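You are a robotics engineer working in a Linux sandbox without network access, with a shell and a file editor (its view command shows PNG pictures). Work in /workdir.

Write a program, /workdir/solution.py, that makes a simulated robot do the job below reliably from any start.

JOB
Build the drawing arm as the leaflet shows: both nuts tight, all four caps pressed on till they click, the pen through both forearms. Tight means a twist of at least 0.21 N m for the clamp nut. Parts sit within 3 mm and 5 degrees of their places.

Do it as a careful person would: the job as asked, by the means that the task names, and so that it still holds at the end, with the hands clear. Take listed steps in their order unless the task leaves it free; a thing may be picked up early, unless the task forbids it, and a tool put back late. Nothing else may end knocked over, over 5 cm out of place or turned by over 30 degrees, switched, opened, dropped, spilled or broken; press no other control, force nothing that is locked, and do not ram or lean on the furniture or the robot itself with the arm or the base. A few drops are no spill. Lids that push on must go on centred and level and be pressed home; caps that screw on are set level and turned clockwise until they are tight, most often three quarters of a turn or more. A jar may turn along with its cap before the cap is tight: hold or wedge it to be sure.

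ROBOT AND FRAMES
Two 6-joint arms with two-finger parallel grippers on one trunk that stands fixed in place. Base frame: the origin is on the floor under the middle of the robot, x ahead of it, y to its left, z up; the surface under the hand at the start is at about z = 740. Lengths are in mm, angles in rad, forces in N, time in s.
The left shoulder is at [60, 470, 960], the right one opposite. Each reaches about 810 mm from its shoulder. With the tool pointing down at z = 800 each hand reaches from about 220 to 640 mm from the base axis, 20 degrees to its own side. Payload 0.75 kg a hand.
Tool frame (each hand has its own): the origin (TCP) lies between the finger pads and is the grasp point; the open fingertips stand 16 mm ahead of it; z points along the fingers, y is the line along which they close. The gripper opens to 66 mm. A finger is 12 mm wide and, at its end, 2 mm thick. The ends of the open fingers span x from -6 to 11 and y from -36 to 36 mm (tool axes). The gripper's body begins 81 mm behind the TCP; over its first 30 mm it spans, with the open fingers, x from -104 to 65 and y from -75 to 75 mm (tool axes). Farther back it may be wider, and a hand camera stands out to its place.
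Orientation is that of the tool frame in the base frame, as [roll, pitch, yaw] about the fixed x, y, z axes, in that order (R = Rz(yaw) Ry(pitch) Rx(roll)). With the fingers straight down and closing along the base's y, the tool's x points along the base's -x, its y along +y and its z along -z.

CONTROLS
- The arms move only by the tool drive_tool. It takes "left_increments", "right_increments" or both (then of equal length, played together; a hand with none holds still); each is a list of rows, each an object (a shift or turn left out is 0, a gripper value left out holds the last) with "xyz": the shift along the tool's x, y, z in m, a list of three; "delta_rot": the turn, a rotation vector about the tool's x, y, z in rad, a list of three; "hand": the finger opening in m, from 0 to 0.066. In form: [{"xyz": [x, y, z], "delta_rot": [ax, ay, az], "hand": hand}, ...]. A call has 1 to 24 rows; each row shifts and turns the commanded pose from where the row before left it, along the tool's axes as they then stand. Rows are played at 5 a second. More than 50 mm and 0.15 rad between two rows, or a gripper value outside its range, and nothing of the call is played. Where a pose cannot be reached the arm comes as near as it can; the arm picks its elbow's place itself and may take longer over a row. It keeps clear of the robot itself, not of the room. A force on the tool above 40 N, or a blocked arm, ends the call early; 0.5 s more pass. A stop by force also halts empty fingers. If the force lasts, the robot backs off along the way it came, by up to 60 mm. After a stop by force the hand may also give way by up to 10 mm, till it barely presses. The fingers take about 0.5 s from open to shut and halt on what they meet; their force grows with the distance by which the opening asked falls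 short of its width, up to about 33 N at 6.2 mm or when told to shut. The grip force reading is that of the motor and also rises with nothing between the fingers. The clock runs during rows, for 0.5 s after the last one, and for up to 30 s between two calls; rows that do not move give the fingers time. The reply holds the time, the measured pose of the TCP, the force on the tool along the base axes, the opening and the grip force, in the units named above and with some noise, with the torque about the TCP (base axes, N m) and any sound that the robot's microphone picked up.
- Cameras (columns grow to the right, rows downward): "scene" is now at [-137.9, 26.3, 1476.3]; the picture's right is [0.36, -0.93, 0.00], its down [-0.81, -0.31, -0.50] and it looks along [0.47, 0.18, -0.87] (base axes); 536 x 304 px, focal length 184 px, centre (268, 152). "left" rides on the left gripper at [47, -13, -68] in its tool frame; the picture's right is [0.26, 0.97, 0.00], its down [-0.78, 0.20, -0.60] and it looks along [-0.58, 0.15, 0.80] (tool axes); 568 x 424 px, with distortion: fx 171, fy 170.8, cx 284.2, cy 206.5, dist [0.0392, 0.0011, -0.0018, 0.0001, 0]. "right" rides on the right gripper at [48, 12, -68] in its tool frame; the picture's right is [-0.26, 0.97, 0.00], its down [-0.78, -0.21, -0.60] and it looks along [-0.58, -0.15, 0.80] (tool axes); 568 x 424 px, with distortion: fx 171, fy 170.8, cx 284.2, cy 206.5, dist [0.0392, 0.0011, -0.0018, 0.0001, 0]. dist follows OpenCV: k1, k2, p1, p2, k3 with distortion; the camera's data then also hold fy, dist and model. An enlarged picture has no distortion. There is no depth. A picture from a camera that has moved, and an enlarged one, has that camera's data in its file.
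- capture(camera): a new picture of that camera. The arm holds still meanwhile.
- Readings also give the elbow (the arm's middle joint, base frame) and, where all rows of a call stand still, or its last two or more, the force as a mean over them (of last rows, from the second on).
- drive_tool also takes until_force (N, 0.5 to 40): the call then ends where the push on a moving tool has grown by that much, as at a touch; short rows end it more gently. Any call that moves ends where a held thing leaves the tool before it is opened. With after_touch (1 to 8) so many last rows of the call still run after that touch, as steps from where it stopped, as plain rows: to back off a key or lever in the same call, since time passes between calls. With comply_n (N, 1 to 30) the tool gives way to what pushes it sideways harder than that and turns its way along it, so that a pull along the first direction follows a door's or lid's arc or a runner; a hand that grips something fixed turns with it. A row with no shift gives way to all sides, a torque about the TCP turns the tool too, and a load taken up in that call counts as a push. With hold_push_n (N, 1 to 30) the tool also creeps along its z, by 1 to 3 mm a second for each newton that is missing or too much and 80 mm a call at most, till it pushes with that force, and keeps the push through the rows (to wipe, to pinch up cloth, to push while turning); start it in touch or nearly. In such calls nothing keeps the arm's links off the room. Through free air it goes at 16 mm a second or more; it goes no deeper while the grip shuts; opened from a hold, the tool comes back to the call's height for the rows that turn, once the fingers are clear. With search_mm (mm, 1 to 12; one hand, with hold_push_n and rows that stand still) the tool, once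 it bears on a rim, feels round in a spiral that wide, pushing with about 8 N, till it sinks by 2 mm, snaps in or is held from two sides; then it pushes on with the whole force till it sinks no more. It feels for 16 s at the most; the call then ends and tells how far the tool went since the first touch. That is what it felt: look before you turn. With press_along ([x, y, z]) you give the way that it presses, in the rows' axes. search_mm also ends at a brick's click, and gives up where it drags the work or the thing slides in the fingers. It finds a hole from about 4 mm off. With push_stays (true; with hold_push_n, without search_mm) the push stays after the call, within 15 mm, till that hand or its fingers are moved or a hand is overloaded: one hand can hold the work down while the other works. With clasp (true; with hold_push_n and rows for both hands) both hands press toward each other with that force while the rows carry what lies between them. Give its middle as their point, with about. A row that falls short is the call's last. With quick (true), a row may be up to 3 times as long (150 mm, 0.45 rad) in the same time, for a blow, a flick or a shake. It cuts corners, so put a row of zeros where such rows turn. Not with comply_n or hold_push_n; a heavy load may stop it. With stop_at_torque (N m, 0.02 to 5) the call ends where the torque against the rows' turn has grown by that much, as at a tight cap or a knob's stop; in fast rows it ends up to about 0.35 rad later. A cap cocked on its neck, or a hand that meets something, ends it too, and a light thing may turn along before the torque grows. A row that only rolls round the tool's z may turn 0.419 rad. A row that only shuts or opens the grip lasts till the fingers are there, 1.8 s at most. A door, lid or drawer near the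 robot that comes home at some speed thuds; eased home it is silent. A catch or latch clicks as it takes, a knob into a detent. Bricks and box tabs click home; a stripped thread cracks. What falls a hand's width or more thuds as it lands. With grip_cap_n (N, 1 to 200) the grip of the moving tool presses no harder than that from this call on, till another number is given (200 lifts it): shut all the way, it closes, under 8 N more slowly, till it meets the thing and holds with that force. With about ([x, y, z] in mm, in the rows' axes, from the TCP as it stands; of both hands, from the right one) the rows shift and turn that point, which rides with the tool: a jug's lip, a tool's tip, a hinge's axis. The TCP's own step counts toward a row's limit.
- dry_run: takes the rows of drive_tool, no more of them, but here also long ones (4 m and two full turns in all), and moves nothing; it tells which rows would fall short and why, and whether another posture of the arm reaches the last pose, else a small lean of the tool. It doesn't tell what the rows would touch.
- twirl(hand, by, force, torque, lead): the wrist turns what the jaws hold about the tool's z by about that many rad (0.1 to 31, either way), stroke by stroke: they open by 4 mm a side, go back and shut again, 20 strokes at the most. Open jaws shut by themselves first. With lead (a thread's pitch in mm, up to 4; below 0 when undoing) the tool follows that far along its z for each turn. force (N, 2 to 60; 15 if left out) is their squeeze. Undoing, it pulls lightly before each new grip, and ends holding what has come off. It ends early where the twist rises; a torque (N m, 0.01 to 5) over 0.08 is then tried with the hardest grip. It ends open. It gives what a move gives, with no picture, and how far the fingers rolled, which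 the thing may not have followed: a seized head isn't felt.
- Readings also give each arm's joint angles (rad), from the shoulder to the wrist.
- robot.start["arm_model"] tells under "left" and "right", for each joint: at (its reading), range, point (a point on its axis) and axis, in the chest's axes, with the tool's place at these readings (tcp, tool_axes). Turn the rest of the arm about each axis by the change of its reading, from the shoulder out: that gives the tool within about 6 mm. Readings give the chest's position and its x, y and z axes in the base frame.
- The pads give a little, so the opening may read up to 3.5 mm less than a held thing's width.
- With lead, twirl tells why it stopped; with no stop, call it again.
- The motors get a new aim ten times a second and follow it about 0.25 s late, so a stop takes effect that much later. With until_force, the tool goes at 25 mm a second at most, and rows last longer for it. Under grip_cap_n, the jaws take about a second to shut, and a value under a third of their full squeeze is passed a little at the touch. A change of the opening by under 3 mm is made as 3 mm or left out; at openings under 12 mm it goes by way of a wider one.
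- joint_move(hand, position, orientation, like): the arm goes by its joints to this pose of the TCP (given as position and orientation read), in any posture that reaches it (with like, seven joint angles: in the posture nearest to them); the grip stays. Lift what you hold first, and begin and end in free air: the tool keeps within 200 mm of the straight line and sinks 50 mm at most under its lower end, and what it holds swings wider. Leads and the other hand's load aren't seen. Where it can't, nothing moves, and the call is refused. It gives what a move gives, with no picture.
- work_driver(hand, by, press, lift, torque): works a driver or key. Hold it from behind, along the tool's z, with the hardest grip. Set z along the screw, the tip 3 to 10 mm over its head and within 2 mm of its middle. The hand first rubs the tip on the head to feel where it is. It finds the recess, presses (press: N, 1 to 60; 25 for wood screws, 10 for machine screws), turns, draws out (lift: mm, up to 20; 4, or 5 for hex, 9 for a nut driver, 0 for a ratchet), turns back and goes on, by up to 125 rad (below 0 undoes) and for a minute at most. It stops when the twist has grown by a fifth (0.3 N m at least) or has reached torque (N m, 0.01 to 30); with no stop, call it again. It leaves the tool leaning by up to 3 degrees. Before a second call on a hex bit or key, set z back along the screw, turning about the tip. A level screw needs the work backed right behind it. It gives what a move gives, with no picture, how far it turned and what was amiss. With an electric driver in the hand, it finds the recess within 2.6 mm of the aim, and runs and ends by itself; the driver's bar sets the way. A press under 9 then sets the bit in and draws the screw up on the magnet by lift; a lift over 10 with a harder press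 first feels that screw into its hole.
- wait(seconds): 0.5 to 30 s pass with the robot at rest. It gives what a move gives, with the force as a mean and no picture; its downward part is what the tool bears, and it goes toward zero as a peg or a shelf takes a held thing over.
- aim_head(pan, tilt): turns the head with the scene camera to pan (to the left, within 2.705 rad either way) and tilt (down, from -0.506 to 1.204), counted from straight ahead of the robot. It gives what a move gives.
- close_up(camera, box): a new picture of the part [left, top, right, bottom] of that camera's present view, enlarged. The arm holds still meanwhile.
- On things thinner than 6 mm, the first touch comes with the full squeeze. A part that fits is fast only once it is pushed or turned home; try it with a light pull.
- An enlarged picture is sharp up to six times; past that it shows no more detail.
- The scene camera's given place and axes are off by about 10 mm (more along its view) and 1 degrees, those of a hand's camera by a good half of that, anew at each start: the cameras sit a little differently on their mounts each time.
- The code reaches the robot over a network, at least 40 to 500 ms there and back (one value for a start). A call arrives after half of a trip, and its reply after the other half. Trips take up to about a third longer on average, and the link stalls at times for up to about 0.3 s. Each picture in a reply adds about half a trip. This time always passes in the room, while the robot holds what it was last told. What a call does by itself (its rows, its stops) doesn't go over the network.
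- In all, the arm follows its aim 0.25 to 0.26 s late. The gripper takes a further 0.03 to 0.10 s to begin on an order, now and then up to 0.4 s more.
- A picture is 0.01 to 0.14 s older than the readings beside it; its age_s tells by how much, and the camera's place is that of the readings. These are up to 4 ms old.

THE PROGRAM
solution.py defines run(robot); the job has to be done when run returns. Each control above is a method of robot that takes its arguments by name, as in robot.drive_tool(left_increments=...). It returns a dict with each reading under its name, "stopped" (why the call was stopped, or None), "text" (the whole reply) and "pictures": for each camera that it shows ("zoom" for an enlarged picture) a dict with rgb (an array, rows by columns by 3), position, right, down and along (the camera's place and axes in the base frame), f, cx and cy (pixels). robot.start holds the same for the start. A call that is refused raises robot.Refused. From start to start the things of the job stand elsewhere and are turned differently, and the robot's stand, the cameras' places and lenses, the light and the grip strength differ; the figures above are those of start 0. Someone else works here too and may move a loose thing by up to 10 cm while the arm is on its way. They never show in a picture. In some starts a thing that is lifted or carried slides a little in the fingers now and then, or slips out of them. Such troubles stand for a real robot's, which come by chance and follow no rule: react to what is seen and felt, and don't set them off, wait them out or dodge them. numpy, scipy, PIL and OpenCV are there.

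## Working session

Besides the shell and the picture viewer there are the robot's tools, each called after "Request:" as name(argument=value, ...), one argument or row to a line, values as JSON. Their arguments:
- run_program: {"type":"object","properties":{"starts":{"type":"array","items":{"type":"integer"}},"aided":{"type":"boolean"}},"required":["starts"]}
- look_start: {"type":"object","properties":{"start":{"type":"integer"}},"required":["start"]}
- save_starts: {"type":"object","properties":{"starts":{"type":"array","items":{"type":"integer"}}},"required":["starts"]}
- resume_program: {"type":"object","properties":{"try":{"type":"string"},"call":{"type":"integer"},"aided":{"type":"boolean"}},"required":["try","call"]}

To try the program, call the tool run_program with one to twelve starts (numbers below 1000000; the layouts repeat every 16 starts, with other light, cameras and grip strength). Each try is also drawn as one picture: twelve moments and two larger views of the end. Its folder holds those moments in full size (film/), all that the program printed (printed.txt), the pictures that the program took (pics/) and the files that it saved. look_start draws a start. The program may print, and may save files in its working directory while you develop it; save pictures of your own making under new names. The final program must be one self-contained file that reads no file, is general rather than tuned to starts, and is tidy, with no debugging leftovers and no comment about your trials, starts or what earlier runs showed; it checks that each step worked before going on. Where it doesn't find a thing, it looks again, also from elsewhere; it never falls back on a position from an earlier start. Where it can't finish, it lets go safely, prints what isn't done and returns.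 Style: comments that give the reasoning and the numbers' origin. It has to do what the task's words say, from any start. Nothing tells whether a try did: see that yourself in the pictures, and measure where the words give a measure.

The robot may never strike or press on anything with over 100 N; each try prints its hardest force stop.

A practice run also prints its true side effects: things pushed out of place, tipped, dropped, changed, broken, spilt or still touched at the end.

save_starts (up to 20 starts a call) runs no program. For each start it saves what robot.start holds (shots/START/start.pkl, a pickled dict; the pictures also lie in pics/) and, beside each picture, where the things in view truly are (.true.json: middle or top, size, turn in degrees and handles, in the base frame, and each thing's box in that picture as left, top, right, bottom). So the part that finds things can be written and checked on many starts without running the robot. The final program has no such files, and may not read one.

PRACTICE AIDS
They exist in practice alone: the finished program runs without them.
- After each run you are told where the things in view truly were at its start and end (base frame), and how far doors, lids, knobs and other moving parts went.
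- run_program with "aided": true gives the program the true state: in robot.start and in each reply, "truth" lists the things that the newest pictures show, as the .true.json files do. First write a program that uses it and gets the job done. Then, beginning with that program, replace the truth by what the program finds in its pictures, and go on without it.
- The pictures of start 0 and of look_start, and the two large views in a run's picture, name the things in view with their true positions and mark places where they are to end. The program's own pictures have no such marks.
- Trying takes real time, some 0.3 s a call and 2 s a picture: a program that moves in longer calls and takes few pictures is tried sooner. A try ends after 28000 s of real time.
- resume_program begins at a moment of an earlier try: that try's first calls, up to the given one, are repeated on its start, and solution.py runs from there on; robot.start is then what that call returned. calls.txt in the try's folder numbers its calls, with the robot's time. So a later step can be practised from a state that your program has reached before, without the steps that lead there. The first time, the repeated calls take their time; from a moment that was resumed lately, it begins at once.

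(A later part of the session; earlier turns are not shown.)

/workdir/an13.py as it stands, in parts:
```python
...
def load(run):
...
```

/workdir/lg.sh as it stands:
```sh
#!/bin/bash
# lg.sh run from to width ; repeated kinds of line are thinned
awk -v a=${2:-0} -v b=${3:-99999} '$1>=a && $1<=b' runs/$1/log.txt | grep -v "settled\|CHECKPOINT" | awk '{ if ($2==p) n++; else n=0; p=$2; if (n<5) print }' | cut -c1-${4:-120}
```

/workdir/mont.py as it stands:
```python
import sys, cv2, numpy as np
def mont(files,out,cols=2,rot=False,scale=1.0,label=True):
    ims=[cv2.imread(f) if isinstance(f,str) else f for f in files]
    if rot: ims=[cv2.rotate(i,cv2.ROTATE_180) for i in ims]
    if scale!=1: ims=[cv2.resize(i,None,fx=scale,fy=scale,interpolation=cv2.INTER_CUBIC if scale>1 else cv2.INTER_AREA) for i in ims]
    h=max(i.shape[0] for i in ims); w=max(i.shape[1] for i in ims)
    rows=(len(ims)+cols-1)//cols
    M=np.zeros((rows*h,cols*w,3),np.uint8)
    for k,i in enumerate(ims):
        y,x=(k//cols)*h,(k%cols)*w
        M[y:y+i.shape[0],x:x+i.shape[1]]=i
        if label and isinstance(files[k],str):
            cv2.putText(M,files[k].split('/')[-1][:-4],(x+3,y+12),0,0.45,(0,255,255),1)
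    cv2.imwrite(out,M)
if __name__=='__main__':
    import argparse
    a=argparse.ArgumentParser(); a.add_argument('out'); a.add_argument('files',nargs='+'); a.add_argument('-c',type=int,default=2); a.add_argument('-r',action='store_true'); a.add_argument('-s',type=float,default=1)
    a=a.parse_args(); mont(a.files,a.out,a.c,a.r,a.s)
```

View /workdir/v/m.png

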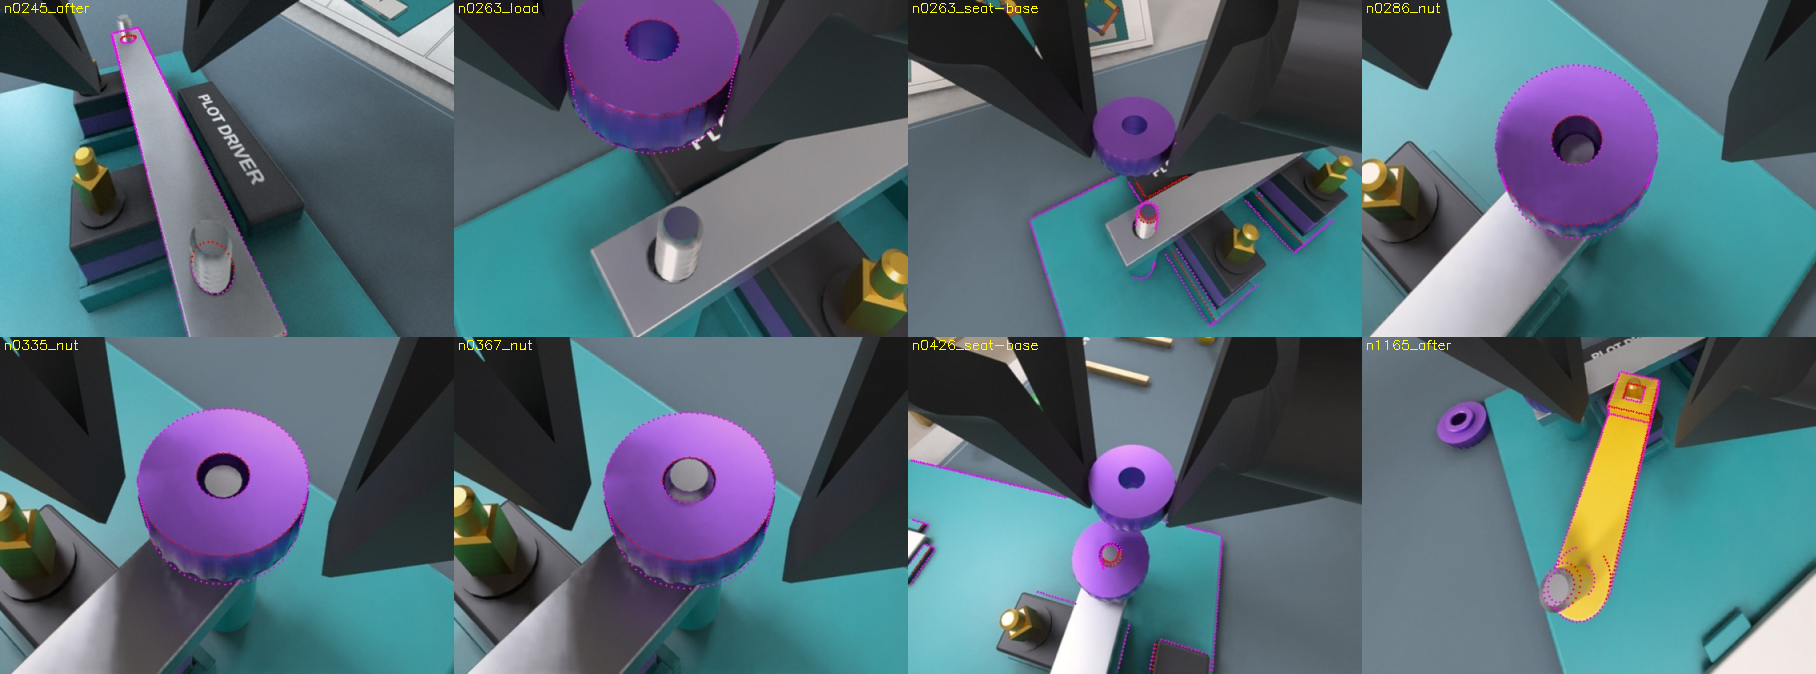

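```bash
cd /workdir && R=runs/021_start11; python3 mont.py v/m2.png $R/n1256_after.jpg $R/n1341_after.jpg $R/n1357_load.jpg $R/n1357_seat-carrier.jpg $R/n1371_load.jpg $R/n1489_seat-carrier.jpg $R/n1510_after.jpg $R/n1526_seat-carrier.jpg -c 4 -s 0.8; grep "^12\(4[5-9]\|5[01]\) \|^133[1-6] " $R/log.txt | cut -c1-250 | head -5; python3 - <<'E'
import pickle
S=pickle.load(open('/workdir/runs/021_start11/ck_1256.pkl','rb')); print(S['reply'].keys())
E
```

```text
1245 felt stopped in row 2 (left hand): it sank and bears again, or is held from two sides; the commanded pose is now the measured one 
1246 searched [0.0 -0.7 2.0]
1247 press 5 [-0.2 -0.5 0.9] [3.2 -2.6 16.5] 
1247 : [-0.098, 0.869]
1248 press 10 [-0.3 -0.3 0.9] [1.9 -2.1 18.1] 
dict_keys(['stopped', 'text', 'clock', 'left_position', 'left_orientation', 'left_contact_force', 'left_moment', 'left_opening', 'left_grip_force', 'left_joint angles', 'left_elbow', 'right_position', 'right_orientation', 'right_contact_force', 'right_moment', 'right_opening', 'right_grip_force', 'right_joint angles', 'right_elbow', 'chest position', 'chest axes', 'head pan, tilt', 'arm_model', 'taken', '4.00 times; it has an f, cx and cy of its own', "left joints allow a turn about the tool's z of", 'left_mean force', 'right_mean force', '1.78 times; it has an f, cx and cy of its own', '3.07 times; it has an f, cx and cy of its own', '2.18 times; it has an f, cx and cy of its own', '2.59 times; it has an f, cx and cy of its own', '2.62 times; it has an f, cx and cy of its own', '2.80 times; it has an f, cx and cy of its own', '2.33 times; it has an f, cx and cy of its own', '1.95 times; it has an f, cx and cy of its own', '3.08 times; it has an f, cx and cy of its own', '1.85 times; it has an f, cx and cy of its own', "right joints allow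 a turn about the tool's z of", '2.92 times; it has an f, cx and cy of its own', '1.91 times; it has an f, cx and cy of its own', '1.68 times; it has an f, cx and cy of its own', '2.51 times; it has an f, cx and cy of its own', '3.18 times; it has an f, cx and cy of its own', '2.36 times; it has an f, cx and cy of its own', '2.27 times; it has an f, cx and cy of its own', '2.22 times; it has an f, cx and cy of its own', '1.69 times; it has an f, cx and cy of its own', '2.47 times; it has an f, cx and cy of its own', '5.01 times; it has an f, cx and cy of its own', '6.00 times; it has an f, cx and cy of its own', '5.33 times; it has an f, cx and cy of its own', '3.37 times; it has an f, cx and cy of its own', '2.43 times; it has an f, cx and cy of its own', '3.76 times; it has an f, cx and cy of its own', '2.48 times; it has an f, cx and cy of its own', '2.34 times; it has an f, cx and cy of its own', '2.26 times; it has an f, cx and cy of its own', '5.25 times; it has an f, cx and cy of its own', '1.58 times; it has an f, cx and cy of its own', '2.99 times; it has an f, cx and cy of its own', '4.07 times; it has an f, cx and cy of its own', '4.08 times; it has an f, cx and cy of its own', '4.15 times; it has an f, cx and cy of its own', '1.28 times; it has an f, cx and cy of its own', '2.08 times; it has an f, cx and cy of its own', '2.83 times; it has an f, cx and cy of its own', '3.12 times; it has an f, cx and cy of its own', '2.31 times; it has an f, cx and cy of its own', '1.45 times; it has an f, cx and cy of its own', '1.63 times; it has an f, cx and cy of its own', 'the left tool went since the first touch', '1.71 times; it has an f, cx and cy of its own', '1.81 times; it has an f, cx and cy of its own', '1.99 times; it has an f, cx and cy of its own', '1.20 times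; it has an f, cx and cy of its own', '1.77 times; it has an f, cx and cy of its own', '1.22 times; it has an f, cx and cy of its own', '1.80 times; it has an f, cx and cy of its own', '1.86 times; it has an f, cx and cy of its own', '2.00 times; it has an f, cx and cy of its own', '4.23 times; it has an f, cx and cy of its own', '1.98 times; it has an f, cx and cy of its own', '4.26 times; it has an f, cx and cy of its own', '5.42 times; it has an f, cx and cy of its own', '4.70 times; it has an f, cx and cy of its own', '3.89 times; it has an f, cx and cy of its own', '3.86 times; it has an f, cx and cy of its own', '3.97 times; it has an f, cx and cy of its own', '4.04 times; it has an f, cx and cy of its own', '3.96 times; it has an f, cx and cy of its own', 'stopped in row 4 (left hand)', '5.59 times; it has an f, cx and cy of its own', '4.49 times; it has an f, cx and cy of its own', '5.30 times; it has an f, cx and cy of its own', '1.97 times; it has an f, cx and cy of its own', '4.46 times; it has an f, cx and cy of its own', '1.94 times; it has an f, cx and cy of its own', '4.40 times; it has an f, cx and cy of its own', '1.88 times; it has an f, cx and cy of its own', '4.20 times; it has an f, cx and cy of its own', '4.98 times; it has an f, cx and cy of its own', '4.38 times; it has an f, cx and cy of its own', '3.85 times; it has an f, cx and cy of its own', '3.92 times; it has an f, cx and cy of its own', 'stopped in row 7 (left hand)', '2.32 times; it has an f, cx and cy of its own', '1.51 times; it has an f, cx and cy of its own', '3.68 times; it has an f, cx and cy of its own', '1.47 times; it has an f, cx and cy of its own', '3.90 times; it has an f, cx and cy of its own', '1.48 times; it has an f, cx and cy of its own', '4.05 times; it has an f, cx and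 cy of its own', '1.82 times; it has an f, cx and cy of its own', '2.30 times; it has an f, cx and cy of its own', '2.29 times; it has an f, cx and cy of its own', '5.75 times; it has an f, cx and cy of its own', '2.28 times; it has an f, cx and cy of its own', 'stopped in row 2 (left hand)', 'heard', '5.96 times; it has an f, cx and cy of its own', '5.19 times; it has an f, cx and cy of its own'])
```

```bash
cd /workdir && python3 - <<'E'
import pickle,glob
for f in sorted(glob.glob('/workdir/runs/021_*/ck_*.pkl')):
    r=pickle.load(open(f,'rb'))['reply']
    if 'heard' in r: print(f[14:],repr(r['heard']))
print(r.get("left joints allow a turn about the tool's z of"), r.get('the left tool went since the first touch')); print(r['text'][:900])
E
```

```text
021_start11/ck_1256.pkl 'snap'
021_start11/ck_1341.pkl 'snap'
021_start11/ck_1510.pkl 'pop'
[2.793, -3.142] None
2.48 times; it has an f, cx and cy of its own
```

View /workdir/v/m2.png

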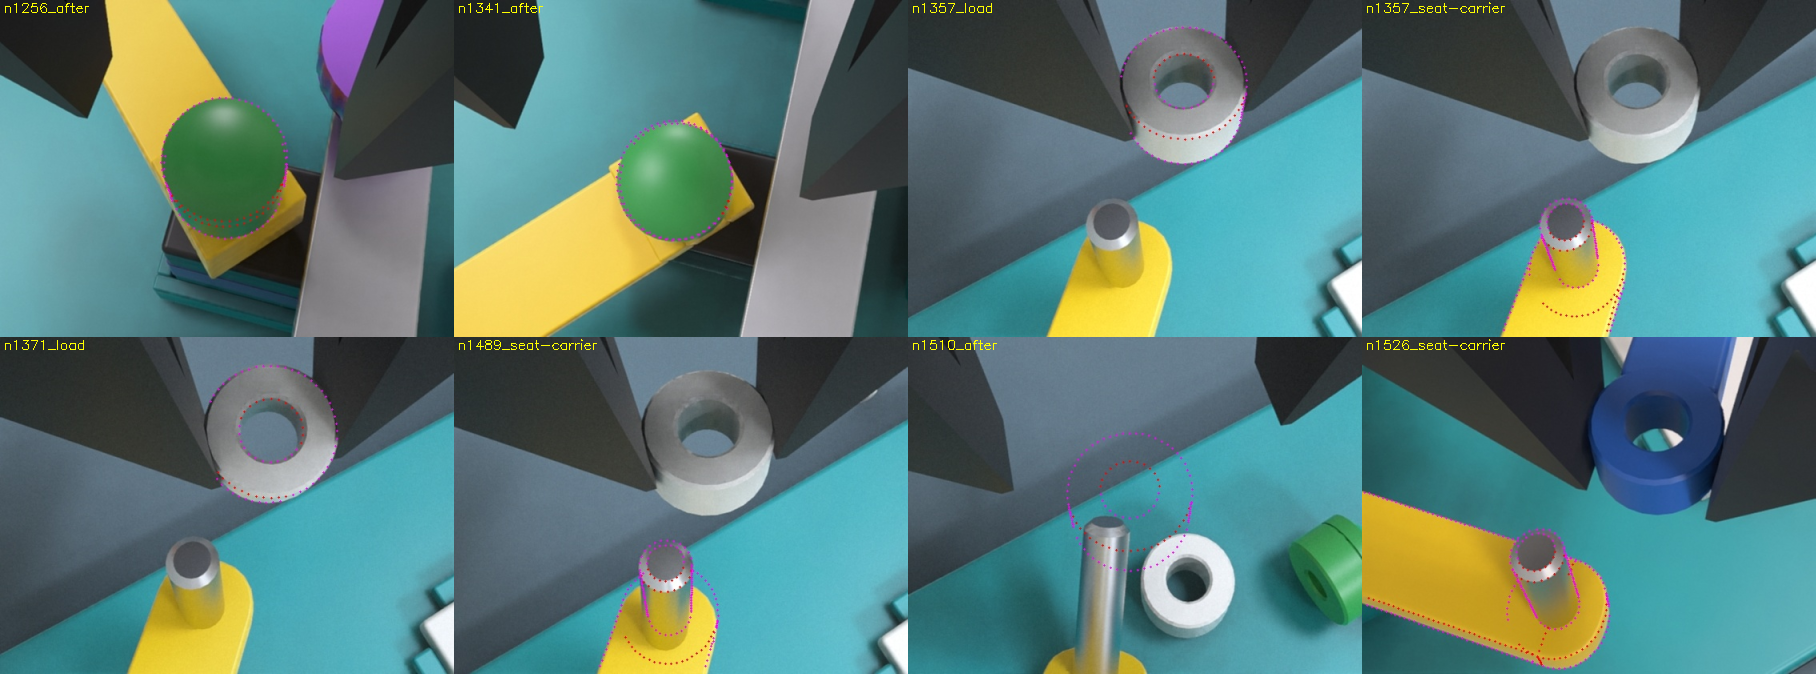

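```bash
cd /workdir; ./lg.sh 021_start7 95 2700 105 | grep -v "seat-base\|STEP" | head -120
```

```text
99 grip 39.10 miss [-0.2 0.8 -0.9 -0.2 0.0 0.0] [-0.7 0.3 -1.2 0.2 0.4 0.0]
100 move left True 0.55 lean 20.00 [0.0 0.0 20.0] 56 56
103 load servo 0.73 [0.0 0.1 -0.3 -0.0 0.2 0.0] 0.73
112 hover [2.0 0.9 2.4] [0.2 0.1 -0.4]
113 sunk [-1.2 -2.3 12.1] 5.08 [-3.0 -1.4 17.1] 
114 felt None 
115 searched [0.9 -3.4 12.0]
116 sunk [1.2 -3.7 11.8] 4.97 [-0.9 3.4 16.4] 
117 felt None 
118 searched [3.6 -5.2 12.2]
119 sunk [3.8 -5.4 12.1] 5.17 [-4.5 5.2 14.8] 
122 load servo 0.71 [0.0 0.1 0.0 -0.0 0.3 0.1] 0.71
122 TROUBLE the base is not where it was
135 let go at 10.30
148 inspect servo 0.67 [-1.2 -2.2 -0.9 -0.1 0.3 0.5]
154 grip 39.10 miss [1.2 -0.4 1.1 -0.2 0.0 0.0] [0.5 -0.2 -0.1 -0.1 -0.2 0.3]
155 move left True 0.98 lean 30.00 [0.0 0.0 20.0] 56 56
160 load servo 0.68 [-0.1 0.5 -0.5 -0.2 0.0 0.0] 0.68
169 hover [1.6 -1.3 2.9] [0.5 0.2 0.1]
170 sunk [-0.5 0.6 11.6] 4.62 [-7.1 5.5 9.1] 
171 felt stopped in row 2 (left hand): it sank and bears again, or is held from two sides; the commanded 
172 searched [-0.5 -0.3 -0.4]
173 load servo 0.71 [0.1 -0.2 -0.3 -0.0 -0.1 0.2] 0.71
173 seen [-0.3 -0.2 -0.1]
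176 after [0.1 -0.6 0.1] [0.2 -0.0]
180 inspect servo 0.65 [0.1 1.4 -0.9 0.4 -0.5 -0.1]
186 grip 18.90 miss [1.5 1.3 1.1 0.3 -0.1 -0.1] [0.3 0.1 -0.1 0.1 0.1 -0.1]
187 move right True 0.34 lean 20.00 [0.0 0.0 20.0] 36 36
192 load servo 0.62 [0.6 0.9 -1.4 0.3 0.1 0.4] 0.62
199 hover [0.4 -0.1 1.5] [-0.0 0.1 -0.2]
200 sunk [1.7 1.3 11.9] 6.02 [1.0 1.8 5.9] 
201 felt stopped in row 2 (right hand): it sank and bears again, or is held from two sides; the commanded
202 searched [-1.9 -0.4 3.8]
203 sunk [-1.5 0.1 3.5] -2.50 [-4.3 -2.9 11.4] 
204 sunk [-1.4 0.1 3.5] -2.50 [-4.6 -3.5 12.5] 
205 sunk [-1.4 0.1 3.7] -2.50 [-4.6 -3.0 14.0] 
206 sunk [-1.2 0.2 3.7] -2.50 [-4.9 -3.2 12.9] 
207 sunk [-1.2 0.2 3.7] -2.50 [-4.2 -3.1 13.7] 
1264 load servo 0.76 [1.2 -0.0 -3.8 -0.0 14.7 0.1] 0.69
1264 seen [5.1 0.4 6.3]
1267 after [4.8 0.2 6.7] [18.2 0.1]
1271 inspect slate 1.00 [-0.4 -1.8 0.1 -0.6 0.1 -0.4]
1283 grip 54.80 miss [0.7 0.8 1.5 -0.1 -0.1 -0.1] [0.8 -0.6 -0.4 -0.0 -0.3 0.1]
1284 move left True 0.21 lean 0.00 [0.0 0.0 5.5] 66 66
1287 load slate 0.97 [0.4 0.0 -0.1 -0.1 0.0 0.0] 0.97
1292 hover [0.1 -0.2 0.1] [-0.1 0.3 0.1]
1293 sunk [0.6 -0.4 2.4] -0.61 [-3.5 4.6 2.4] 
1294 sunk [0.8 -0.4 0.9] -2.50 [-3.6 4.1 3.9] 
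1295 load slate 0.96 [0.1 0.0 0.0 -0.0 -0.0 0.0] 0.96
1295 seen [0.8 -0.5 0.8]
1298 after [0.7 -0.4 0.4] [0.2 0.1]
1303 inspect clamp bar 0.84 [0.1 0.2 0.9 -0.1 -0.2 0.1]
1310 grip 17.00 miss [0.1 -1.7 -0.5 -0.5 0.0 0.4] [2.3 0.3 -0.2 0.1 -0.5 -0.2]
1311 move right True 1.50 lean -25.00 [0.0 0.0 5.5] 34 34
1314 load clamp bar 0.77 [-0.4 0.8 0.8 -0.0 -0.2 -0.2] 0.77
1319 hover [0.6 -0.1 1.1] [-0.0 -0.0 -0.1]
1320 sunk [-0.1 0.1 20.7] 17.44 [2.3 1.4 1.9] 
1321 sunk [-0.1 -0.2 12.7] 10.44 [-0.5 -0.1 2.6] 
1322 sunk [0.2 0.3 10.6] 3.44 [-1.1 -1.2 6.5] 
1325 load clamp bar 0.72 [0.0 -0.0 0.1 -0.0 -0.1 0.1] 0.72
1330 hover [0.1 0.2 0.6] [-0.1 -0.1 0.1]
1331 sunk [1.0 -0.1 22.6] 17.88 [1.0 1.6 3.8] 
1334 load clamp bar 0.73 [0.0 -0.0 -0.1 0.0 0.0 0.0] 0.73
1337 hover [0.3 -0.4 -0.1] [-0.0 0.0 -0.2]
1338 sunk [-0.1 -0.7 18.4] 18.60 [2.2 1.2 2.5] 
1339 sunk [-0.1 -0.3 13.1] 11.60 [1.2 1.0 2.2] 
1340 sunk [0.2 0.4 9.9] 4.60 [0.3 -0.9 9.4] 
1341 sunk [0.5 0.7 9.4] -2.40 [-2.7 -2.5 14.7] 
1342 felt None 
1343 searched [-0.1 0.4 5.5]
1344 sunk [0.3 0.6 5.3] -1.46 [-0.1 -1.2 13.5] 
1345 sunk [0.5 0.8 5.2] -2.50 [-2.3 -3.5 14.1] 
1346 felt None 
1347 searched [-2.8 0.2 3.9]
1348 sunk [-2.2 0.2 3.7] -2.50 [-3.0 -4.7 12.1] 
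1349 sunk [-2.0 0.3 3.6] -2.50 [-0.7 -2.5 13.6] 
1350 sunk [-2.1 0.4 3.5] -2.50 [-0.8 -2.9 13.7] 
1351 sunk [-2.0 0.4 3.6] -2.50 [-1.4 -3.8 13.2] 
1352 sunk [-1.9 0.4 3.6] -2.50 [-3.5 -3.1 12.5] 
2434 load clamp bar 0.67 [-1.2 -0.1 -6.7 -0.1 9.2 -0.2] 0.34
2434 seen [-2.7 -0.3 7.7]
2437 after [-2.6 -0.4 8.9] [7.4 -3.8]
2442 inspect nut 0.97 [-2.1 -1.0 0.5 -0.0 0.0 4.0]
2449 grip 26.90 miss [-0.2 0.5 0.9 0.2 -0.1 0.1] [0.2 0.1 -0.3 -0.0 0.0 0.1]
2450 move left True 4.50 lean 25.00 [0.0 0.0 6.5] 44 44
2453 load nut 0.89 [-0.2 0.2 -1.2 -0.0 0.0 -0.1] 0.89
2462 hover [-0.0 -1.8 1.5] [0.4 0.2 -0.2]
2463 sunk [1.7 1.3 13.9] 8.95 [-2.6 3.2 2.7] 
2466 load nut 0.92 [-0.0 0.0 0.1 -0.0 0.0 -0.1] 0.92
2471 hover [-0.1 0.2 0.4] [-0.0 -0.0 -0.0]
2472 sunk [1.2 -0.7 14.2] 10.07 [6.9 -3.2 9.1] 
2475 load nut 0.89 [0.0 0.0 -0.0 -0.0 0.0 -0.0] 0.89
2477 hover [-0.3 -0.3 0.4] [-0.0 -0.0 0.2]
2478 sunk [1.2 -0.5 14.1] 10.11 [0.6 0.2 5.8] 
2479 felt stopped in row 2 (left hand): it sank and bears again, or is held from two sides; the commanded
2480 searched [-2.2 3.0 5.6]
2481 load nut 0.94 [0.2 -0.0 -0.6 -0.0 -0.0 -0.1] 0.94
2481 seen [-2.2 3.1 6.3]
2485 nut 0.81 [-2.5 2.2 6.0] [0.1 0.8]
2485 lean 10.50
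2485 stroke 0 miss [0.2 -1.5 -21.5]
2491 gripped 27.50 7.20
2492   rolled [-6.1 10.0] [2.3 3.5 -3.7] 26.70 
2493   rolled [-10.0 8.4] [0.4 1.0 -4.4] 25.60 
2494   rolled [-4.1 6.8] [-1.7 0.9 -5.4] 26.00 
2495   rolled [-5.7 4.5] [-1.4 2.4 -6.3] 25.40 
2498 nut 0.89 [-3.9 5.1 4.8] [0.5 -0.6]
2498 lean 9.50
2498 stroke 1 miss [-1.5 0.2 5.5]
2505 gripped 27.50 7.50
2506   rolled [-8.3 4.2] [1.4 0.5 -1.1] 26.50 
2507   rolled [-4.5 1.9] [0.2 -0.3 -1.1] 25.40 
2508   rolled [-7.6 -0.5] [0.1 1.2 -3.2] 26.50 
2509   rolled [-5.5 4.2] [0.1 0.8 -3.7] 25.60 
2512 nut 0.89 [-5.6 6.7 3.5] [0.6 -0.6]
2512 lean 9.00
2512 stroke 2 miss [-0.8 -1.2 4.7]
2517 gripped 27.30 6.70
2518   rolled [-4.9 3.6] [1.9 1.8 -1.4] 26.50 
2519   rolled [-6.6 2.2] [1.0 0.2 -1.4] 25.60 
```

```bash
cd /workdir && ./lg.sh 021_start7 2536 3070 105 | grep -v "seat-base\|STEP\|rolled\|lean [0-9.]*$\|gripped" | head -100
```

```text
2537 nut 0.92 [-6.4 8.3 1.4] [0.6 -0.7]
2537 stroke 4 miss [-0.5 -1.5 0.0]
2550 nut 0.91 [-8.0 11.0 0.3] [0.7 -0.9]
2550 stroke 5 miss [0.8 -1.0 2.5]
2561 TROUBLE the left arm was stopped: stopped in row 7 (left hand): the held thing left the tool; the co
2574 inspect nut 0.92 [-3.4 4.6 -0.4 0.8 0.3 1.6]
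2582 grip 25.20 miss [1.1 -0.4 0.7 -0.2 -0.0 0.2] [1.0 -0.1 -0.1 -0.0 -0.2 0.1]
2583 move right False 0.63 lean 0.00 [0.0 0.0 6.5] 44 44
2586 TROUBLE the nut has slipped
2593 let go at 1.16
2604 inspect nut 0.95 [-1.1 1.3 0.0 -0.8 -0.8 -0.8]
2609 grip 25.60 miss [2.4 0.9 1.7 0.3 -0.2 0.4] [0.1 -0.1 -0.2 -0.0 -0.0 0.0]
2610 move right False 0.62 lean 0.00 [0.0 0.0 6.5] 44 44
2612 load nut 0.77 [-4.3 -0.2 1.1 0.0 -3.7 0.0] 0.65
2620 inspect nut 0.89 [2.1 -1.3 -0.0 -0.6 0.6 3.8]
2625 grip 25.20 miss [-0.4 -1.0 -0.7 0.0 -0.1 0.4] [-0.3 0.9 0.1 0.1 0.0 0.1]
2626 move right False 1.09 lean 0.00 [0.0 0.0 6.5] 44 44
2627 TROUBLE the nut has slipped
2635 let go at -1.89
2647 inspect nut 0.93 [-4.3 2.7 -0.3 0.9 0.8 1.2]
2653 grip 25.20 miss [0.2 -0.9 -0.7 -0.2 0.1 0.4] [0.6 0.7 0.2 0.2 -0.2 -0.0]
2654 move right False 0.62 lean 0.00 [0.0 0.0 6.5] 44 44
2656 TROUBLE the nut has slipped
2663 let go at 1.16
2665 SKIPPED left nut
2675 inspect nut 0.89 [-4.3 3.3 -0.3 1.1 1.1 3.4]
2681 grip 25.00 miss [2.1 1.1 1.5 0.1 -0.1 0.1] [-0.0 -0.1 -0.2 0.0 0.0 0.0]
2682 move right False 0.62 lean 0.00 [0.0 0.0 6.5] 44 44
2684 TROUBLE the nut has slipped
2692 let go at 0.10
2704 inspect nut 0.90 [-4.6 2.8 -0.5 0.7 0.8 0.8]
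2709 grip 25.00 miss [1.6 0.1 -0.1 -0.1 -0.2 0.1] [0.1 0.0 -0.2 0.0 0.0 0.0]
2710 move right False 0.62 lean 0.00 [0.0 0.0 6.5] 44 44
2713 TROUBLE the nut has slipped
2721 let go at 0.47
2733 inspect nut 0.89 [-4.3 3.5 -0.4 1.3 1.0 3.4]
2738 grip 26.90 miss [2.2 -0.2 0.5 0.0 -0.1 0.2] [0.1 0.1 -0.8 0.0 -0.0 0.0]
2739 move right False 0.63 lean 0.00 [0.0 0.0 6.5] 44 44
2741 load nut 0.74 [-0.4 -0.3 0.0 0.1 -0.8 0.0] 0.72
2750 inspect nut 0.87 [1.6 -0.9 -0.4 -1.0 1.1 3.7]
2754 grip 25.00 miss [0.3 2.0 14.1 0.5 -0.6 -1.3] [2.2 -1.2 -3.2 0.1 -0.2 -0.1]
2755 move right False 1.18 lean 0.00 [0.0 0.0 6.5] 44 44
2757 TROUBLE the nut has slipped
2764 let go at 8.13
2776 inspect nut 0.90 [-4.8 2.9 -0.5 0.7 1.0 4.4]
2784 grip 25.20 miss [0.2 0.2 0.7 -0.2 0.1 0.3] [1.4 0.6 -0.2 0.4 -0.1 -0.0]
2785 move right False 0.44 lean 0.00 [0.0 0.0 6.5] 44 44
2788 TROUBLE the nut has slipped
2796 let go at -0.72
2798 SKIPPED right nut
2807 inspect upper arm 0.96 [0.6 -2.6 0.3 -0.8 0.1 -0.5]
2814 grip 16.80 miss [1.2 -0.8 0.7 -0.3 -0.3 -0.1] [0.4 0.2 -0.1 -0.0 -0.1 0.4]
2815 move left True 0.76 lean -15.00 [32.0 0.0 5.5] 34 34
2819 load upper arm 0.86 [-0.1 -0.1 0.4 -0.1 0.1 0.2] 0.86
2819 seat-carrier 0.84 [0.3 0.3 -0.2 0.3 0.5 -0.1]
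2822 hover [0.2 0.4 0.6] [0.0 0.3 0.2]
2823 sunk [0.1 -0.2 17.0] 16.91 [-2.1 3.0 1.2] 
2824 sunk [1.0 -1.4 15.0] 9.91 [-0.1 0.1 8.3] 
2825 sunk [0.9 -2.3 8.6] 2.91 [-0.4 -0.5 7.5] 
2826 sunk [1.4 -2.7 4.9] -2.50 [-0.7 -0.5 7.4] 
2829 load upper arm 0.88 [0.9 0.1 -0.8 -0.3 -18.5 0.0] 0.49
2829 seat-carrier 0.84 [-0.5 -0.1 -0.2 0.0 0.2 0.2]
2838 hover [-1.0 -0.6 -0.2] [0.1 -0.0 -0.0]
2839 sunk [1.5 -0.1 22.3] 17.74 [2.6 -2.3 1.6] 
2842 load upper arm 0.88 [-0.0 -0.0 -0.3 -0.1 -4.6 0.2] 0.87
2842 seat-carrier 0.85 [-0.0 0.2 -0.2 0.1 0.1 -0.9]
2842 TROUBLE the upper arm has turned in the hand
2857 let go at 0.05
2868 inspect upper arm 0.92 [-0.3 -4.0 0.3 -0.7 0.0 -0.4]
2875 grip 16.80 miss [0.6 -0.0 0.9 -0.2 -0.0 0.0] [-0.2 0.3 -0.3 -0.0 0.0 0.1]
2876 move left True 0.82 lean -5.00 [46.0 0.0 5.5] 34 34
2880 load upper arm 0.87 [-0.3 -0.1 0.4 0.0 0.3 0.6] 0.87
2880 seat-carrier 0.80 [-0.1 0.0 -0.1 -0.2 -0.1 0.5]
2887 hover [0.1 -0.1 0.0] [0.0 0.2 -0.0]
2888 sunk [0.6 0.7 20.2] 17.47 [2.3 -2.4 3.4] 
2889 sunk [0.7 0.3 13.6] 10.47 [3.9 -3.3 5.5] 
2890 sunk [0.8 0.2 8.3] 3.47 [-3.2 3.2 5.5] 
2891 sunk [1.5 -1.0 3.6] -2.50 [-1.2 0.1 5.7] 
2892 sunk [1.5 -1.0 3.2] -2.50 [-1.2 -1.4 6.1] 
2901 load upper arm 0.73 [0.3 0.0 -0.7 -0.0 -17.5 -0.3] 0.48
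2901 seen [0.8 -0.1 16.2]
2904 after [1.0 -0.3 16.7] [20.9 -0.1]
2907 inspect upper arm 0.95 [0.6 -1.9 0.3 -0.9 0.2 -0.5]
2911 grip 6.50 miss [0.3 0.1 -0.5 0.1 -0.2 -0.5] [0.0 0.5 -0.4 0.1 -0.1 -0.2]
2912 move left True 2.47 lean 20.00 [65.0 0.0 25.0] 24 24
2916 load upper arm 1.00 [-0.2 -0.1 0.2 -0.1 0.2 -0.7] 1.00
2916 seat-carrier 0.83 [-2.4 -1.7 -0.3 -0.3 -0.0 -1.0]
2924 hover [-0.2 0.6 -0.7] [-0.3 0.1 0.3]
2925 sunk [1.4 -1.1 22.1] 18.20 [0.3 -1.6 5.0] 
2928 load upper arm 0.99 [0.2 -0.0 -1.0 0.2 0.1 -1.4] 0.99
2928 seat-carrier 0.82 [0.2 -0.1 -0.2 -0.2 -0.1 -0.0]
2931 hover [-0.2 -0.1 0.9] [0.4 -0.1 -0.1]
2932 sunk [1.8 -1.5 21.5] 16.65 [1.2 -3.8 4.6] 
2935 load upper arm 1.00 [0.1 -0.0 -0.4 0.2 -0.3 -1.5] 1.00
2935 seat-carrier 0.81 [0.2 -0.1 0.0 -0.2 -0.2 0.1]
2937 hover [-0.1 0.4 -1.2] [-0.1 -0.0 -0.0]
2938 sunk [0.4 -0.6 21.9] 18.66 [1.8 -4.0 4.6] 
2939 felt stopped in row 2 (left hand): it sank and bears again, or is held from two sides; the commanded
2940 searched [2.2 -5.7 13.4]
2941 TROUBLE the upper arm has slipped
```

```bash
cd /workdir && ls && wc -l src/* t/* && cat build.py ed.py t/dbg.py t/main1.py
```

```text
an1.py
an10.py
an11.py
an12.py
an13.py
an14.py
an15.py
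an16.py
an17.py
an18.py
an19.py
an2.py
an20.py
an21.py
an22.py
an23.py
an3.py
an4.py
an5.py
an6.py
an7.py
an8.py
an9.py
ba0.py
build.py
dev.py
ed.py
last.sh
lg.sh
lib0.py
lib1.py
m_base.py
m_parts.py
mont.py
old_chain.py
pics
plot.py
rec.pkl
runs
shots
solution.py
src
start0
t
tri.py
v
   240 src/a_geom.py
   188 src/b_vision.py
   180 src/c_kit.py
   285 src/d_arm.py
    56 src/e_calibrate.py
   202 src/f_world.py
   166 src/g_plan.py
   254 src/h_work.py
   329 src/i_build.py
    20 t/cal.py
    35 t/cal2.py
    62 t/dbg.py
    65 t/exp1.py
    33 t/exp2.py
    43 t/ilc.py
    23 t/main1.py
    48 t/rig.py
  2229 total
import sys,glob
# build.py [extra files]: src/*.py (+ a test main) -> solution.py
parts=sorted(glob.glob('src/*.py'))+sys.argv[1:]
open('solution.py','w').write('\n\n'.join(open(p).read().strip('\n')+'\n' for p in parts))
def sub(path,a,b,n=1):
    s=open(path).read(); assert s.count(a)>=1,(path,a[:70]); open(path,'w').write(s.replace(a,b) if n==0 else s.replace(a,b,n))
def cut(path,a,b,new):
    """replace from the start of a up to the start of b (None: the end)"""
    s=open(path).read(); i=s.index(a); j=len(s) if b is None else s.index(b,i+1); open(path,'w').write(s[:i]+new+s[j:])
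import pickle, time, sys, os, traceback
np.set_printoptions(suppress=True,linewidth=200,precision=2)
def tw(p): return twist(p)*[1,1,1,57.3,57.3,57.3]
_call=Link.call
CALLS=[0]; NOTES=[0]; LOGF=open('log.txt','w'); VERBOSE=[True]
def _counted(self,name,**a):
    CALLS[0]+=1
    return _call(self,name,**a)
Link.call=_counted
def heard(r):
    t=r.get('text',''); return str(r.get('sound') or '')+' '.join(l for l in t.split('\n') if 'sound' in l.lower() or 'click' in l.lower() or 'thud' in l.lower())
def fmt(a):
    if isinstance(a,np.ndarray) and a.shape==(6,): a=a*[1,1,1,57.3,57.3,57.3]
    if isinstance(a,(np.ndarray,list)): return '['+' '.join(f'{x:.1f}' for x in np.ravel(a))+']'
    return f'{a:.2f}' if isinstance(a,float) else str(a)
def say(*a,loud=False):
    line=f'{CALLS[0]} '+' '.join(fmt(x) for x in a); LOGF.write(line+'\n'); LOGF.flush()
    if loud: print(line)
def note(tag,view,items,*a):
    NOTES[0]+=1; im=view.rgb[...,::-1].copy()
    for it in items:
        _,px,n,o=edge_samples(view,it[0],it[1],it[2] if len(it)>2 else ())
        for p,oo in zip(px,o): cv2.circle(im,(int(round(p[0])),int(round(p[1]))),0 if len(px)>500 else 1,(255,0,255) if oo else (0,0,255),-1)
    name=f'n{CALLS[0]:04d}_{tag}'; cv2.imwrite(name+'.jpg',cv2.rotate(im,cv2.ROTATE_180)); say(tag,*a)
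class Fake:
    def __init__(s,start): s.start=start
def checkpoint(b,name):
    w=b.world
    S=dict(start={k:v for k,v in b.start0.items()},reply={k:v for k,v in b.link.reply.items() if k!='pictures'},calls=CALLS[0],
      arms=[{**{k:getattr(a,k) for k in('foot','mount','zero','lag','aim','gain')},'load':a.load and (w.parts.index(a.load[0]),a.load[1])} for a in b.arms],
      bench={k:getattr(b,k) for k in('lens','eye','gain')},busy=b.busy and b.busy.side,base=w.base,mat=w.mat,
      parts=[(p.kind.name,p.pose,p.seated) for p in w.parts],stands=[(k.name,p) for k,p in w.stands.items()],
      steps=[(s.part and w.parts.index(s.part),s.done) for s in b.steps])
    pickle.dump(S,open(f'ck_{CALLS[0]}.pkl','wb')); say('CHECKPOINT',name,'t',round(b.link.reply['clock']),'cpu',round(time.process_time()))
def restore(robot,path):
    S=pickle.load(open(path,'rb')); b=Builder(Fake(S['start'])); b.link.robot=robot; b.start0=S['start']
    b.link.reply={**S['start'],**S['reply'],**(robot.start if robot else {})}; CALLS[0]=S['calls']; K={k.name:k for k in KINDS}
    w=b.world=World(S['base']); w.mat=S['mat']
    for n,p,s in S['parts']: w.parts.append(Part(K[n],p)); w.parts[-1].seated=s
    w.stands={K[n]:p for n,p in S['stands']}
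    for a,d in zip(b.arms,S['arms']):
        for k,v in d.items(): setattr(a,k,v)
        if a.load: a.load=(w.parts[a.load[0]],a.load[1])
        if S['busy']==a.side: b.busy=a
    for k,v in S['bench'].items(): setattr(b,k,v)
    for s,(i,d) in zip(b.steps,S['steps']): s.part,s.done=(None if i is None else w.parts[i]),d
    return b
def resumed(robot):
    import glob
    if robot.start['clock']>0:
        for f in sorted(glob.glob('/workdir/runs/*/ck_*.pkl'),key=os.path.getmtime)[::-1]:
            r=pickle.load(open(f,'rb'))['reply']
            if abs(r['clock']-robot.start['clock'])<3 and norm(np.array(r['left_position'])-robot.start['left_position'])<3 and norm(np.array(r['right_position'])-robot.start['right_position'])<3:
                print('restored',f,r['clock'],robot.start['clock']); return restore(robot,f)
        raise Exception('no checkpoint')
REC=[]
_play=Arm.play
def _recorded(self,aims,opening=None,**o):
    _play(self,aims,opening,**o); r=self.link.reply
    REC.append((CALLS[0],self.side,self.chain.inverse(self.aim),self.angles,r[self.side+'_contact_force'],r[self.side+'_moment'],r.get(self.side+'_mean force'),bool(self.load)))
Arm.play=_recorded
import atexit; atexit.register(lambda: pickle.dump(REC,open('rec.pkl','wb')))
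def run(robot):
    global EXTRA_LEAN
    b=resumed(robot)
    try:
        if not b:
            b=Builder(robot); b.start0=dict(robot.start); b.set_up(); checkpoint(b,'set up')
        if not any(s.done for s in b.steps) and norm(b.world.base[:2,3]-b.world.mat[:2,3])<5:
            b.bring_base_near(); checkpoint(b,'dragged')
        EXTRA_LEAN=0
        for s in b.steps:
            if not s.done and s.kind not in SKIP:
                say('STEP',s.name)
                try: b.attempt(b.fit_part,s)
                except Trouble:
                    if s.kind not in (NUT,SLATE,BAR,SHAFT_CAP,ELBOW_CAP): raise
                    say('SKIPPED',s.name,loud=True); b.survey()
                checkpoint(b,s.name)
                if s.name==STOP: break
        b.park()
    except Exception: traceback.print_exc(limit=-2,file=sys.stdout)
    print('not done:',[s.name for s in b.steps if not s.done],'calls',CALLS[0],'cpu',round(time.process_time()))
    pickle.dump(REC,open('rec.pkl','wb'))
STOP='pen'; SKIP=()
```

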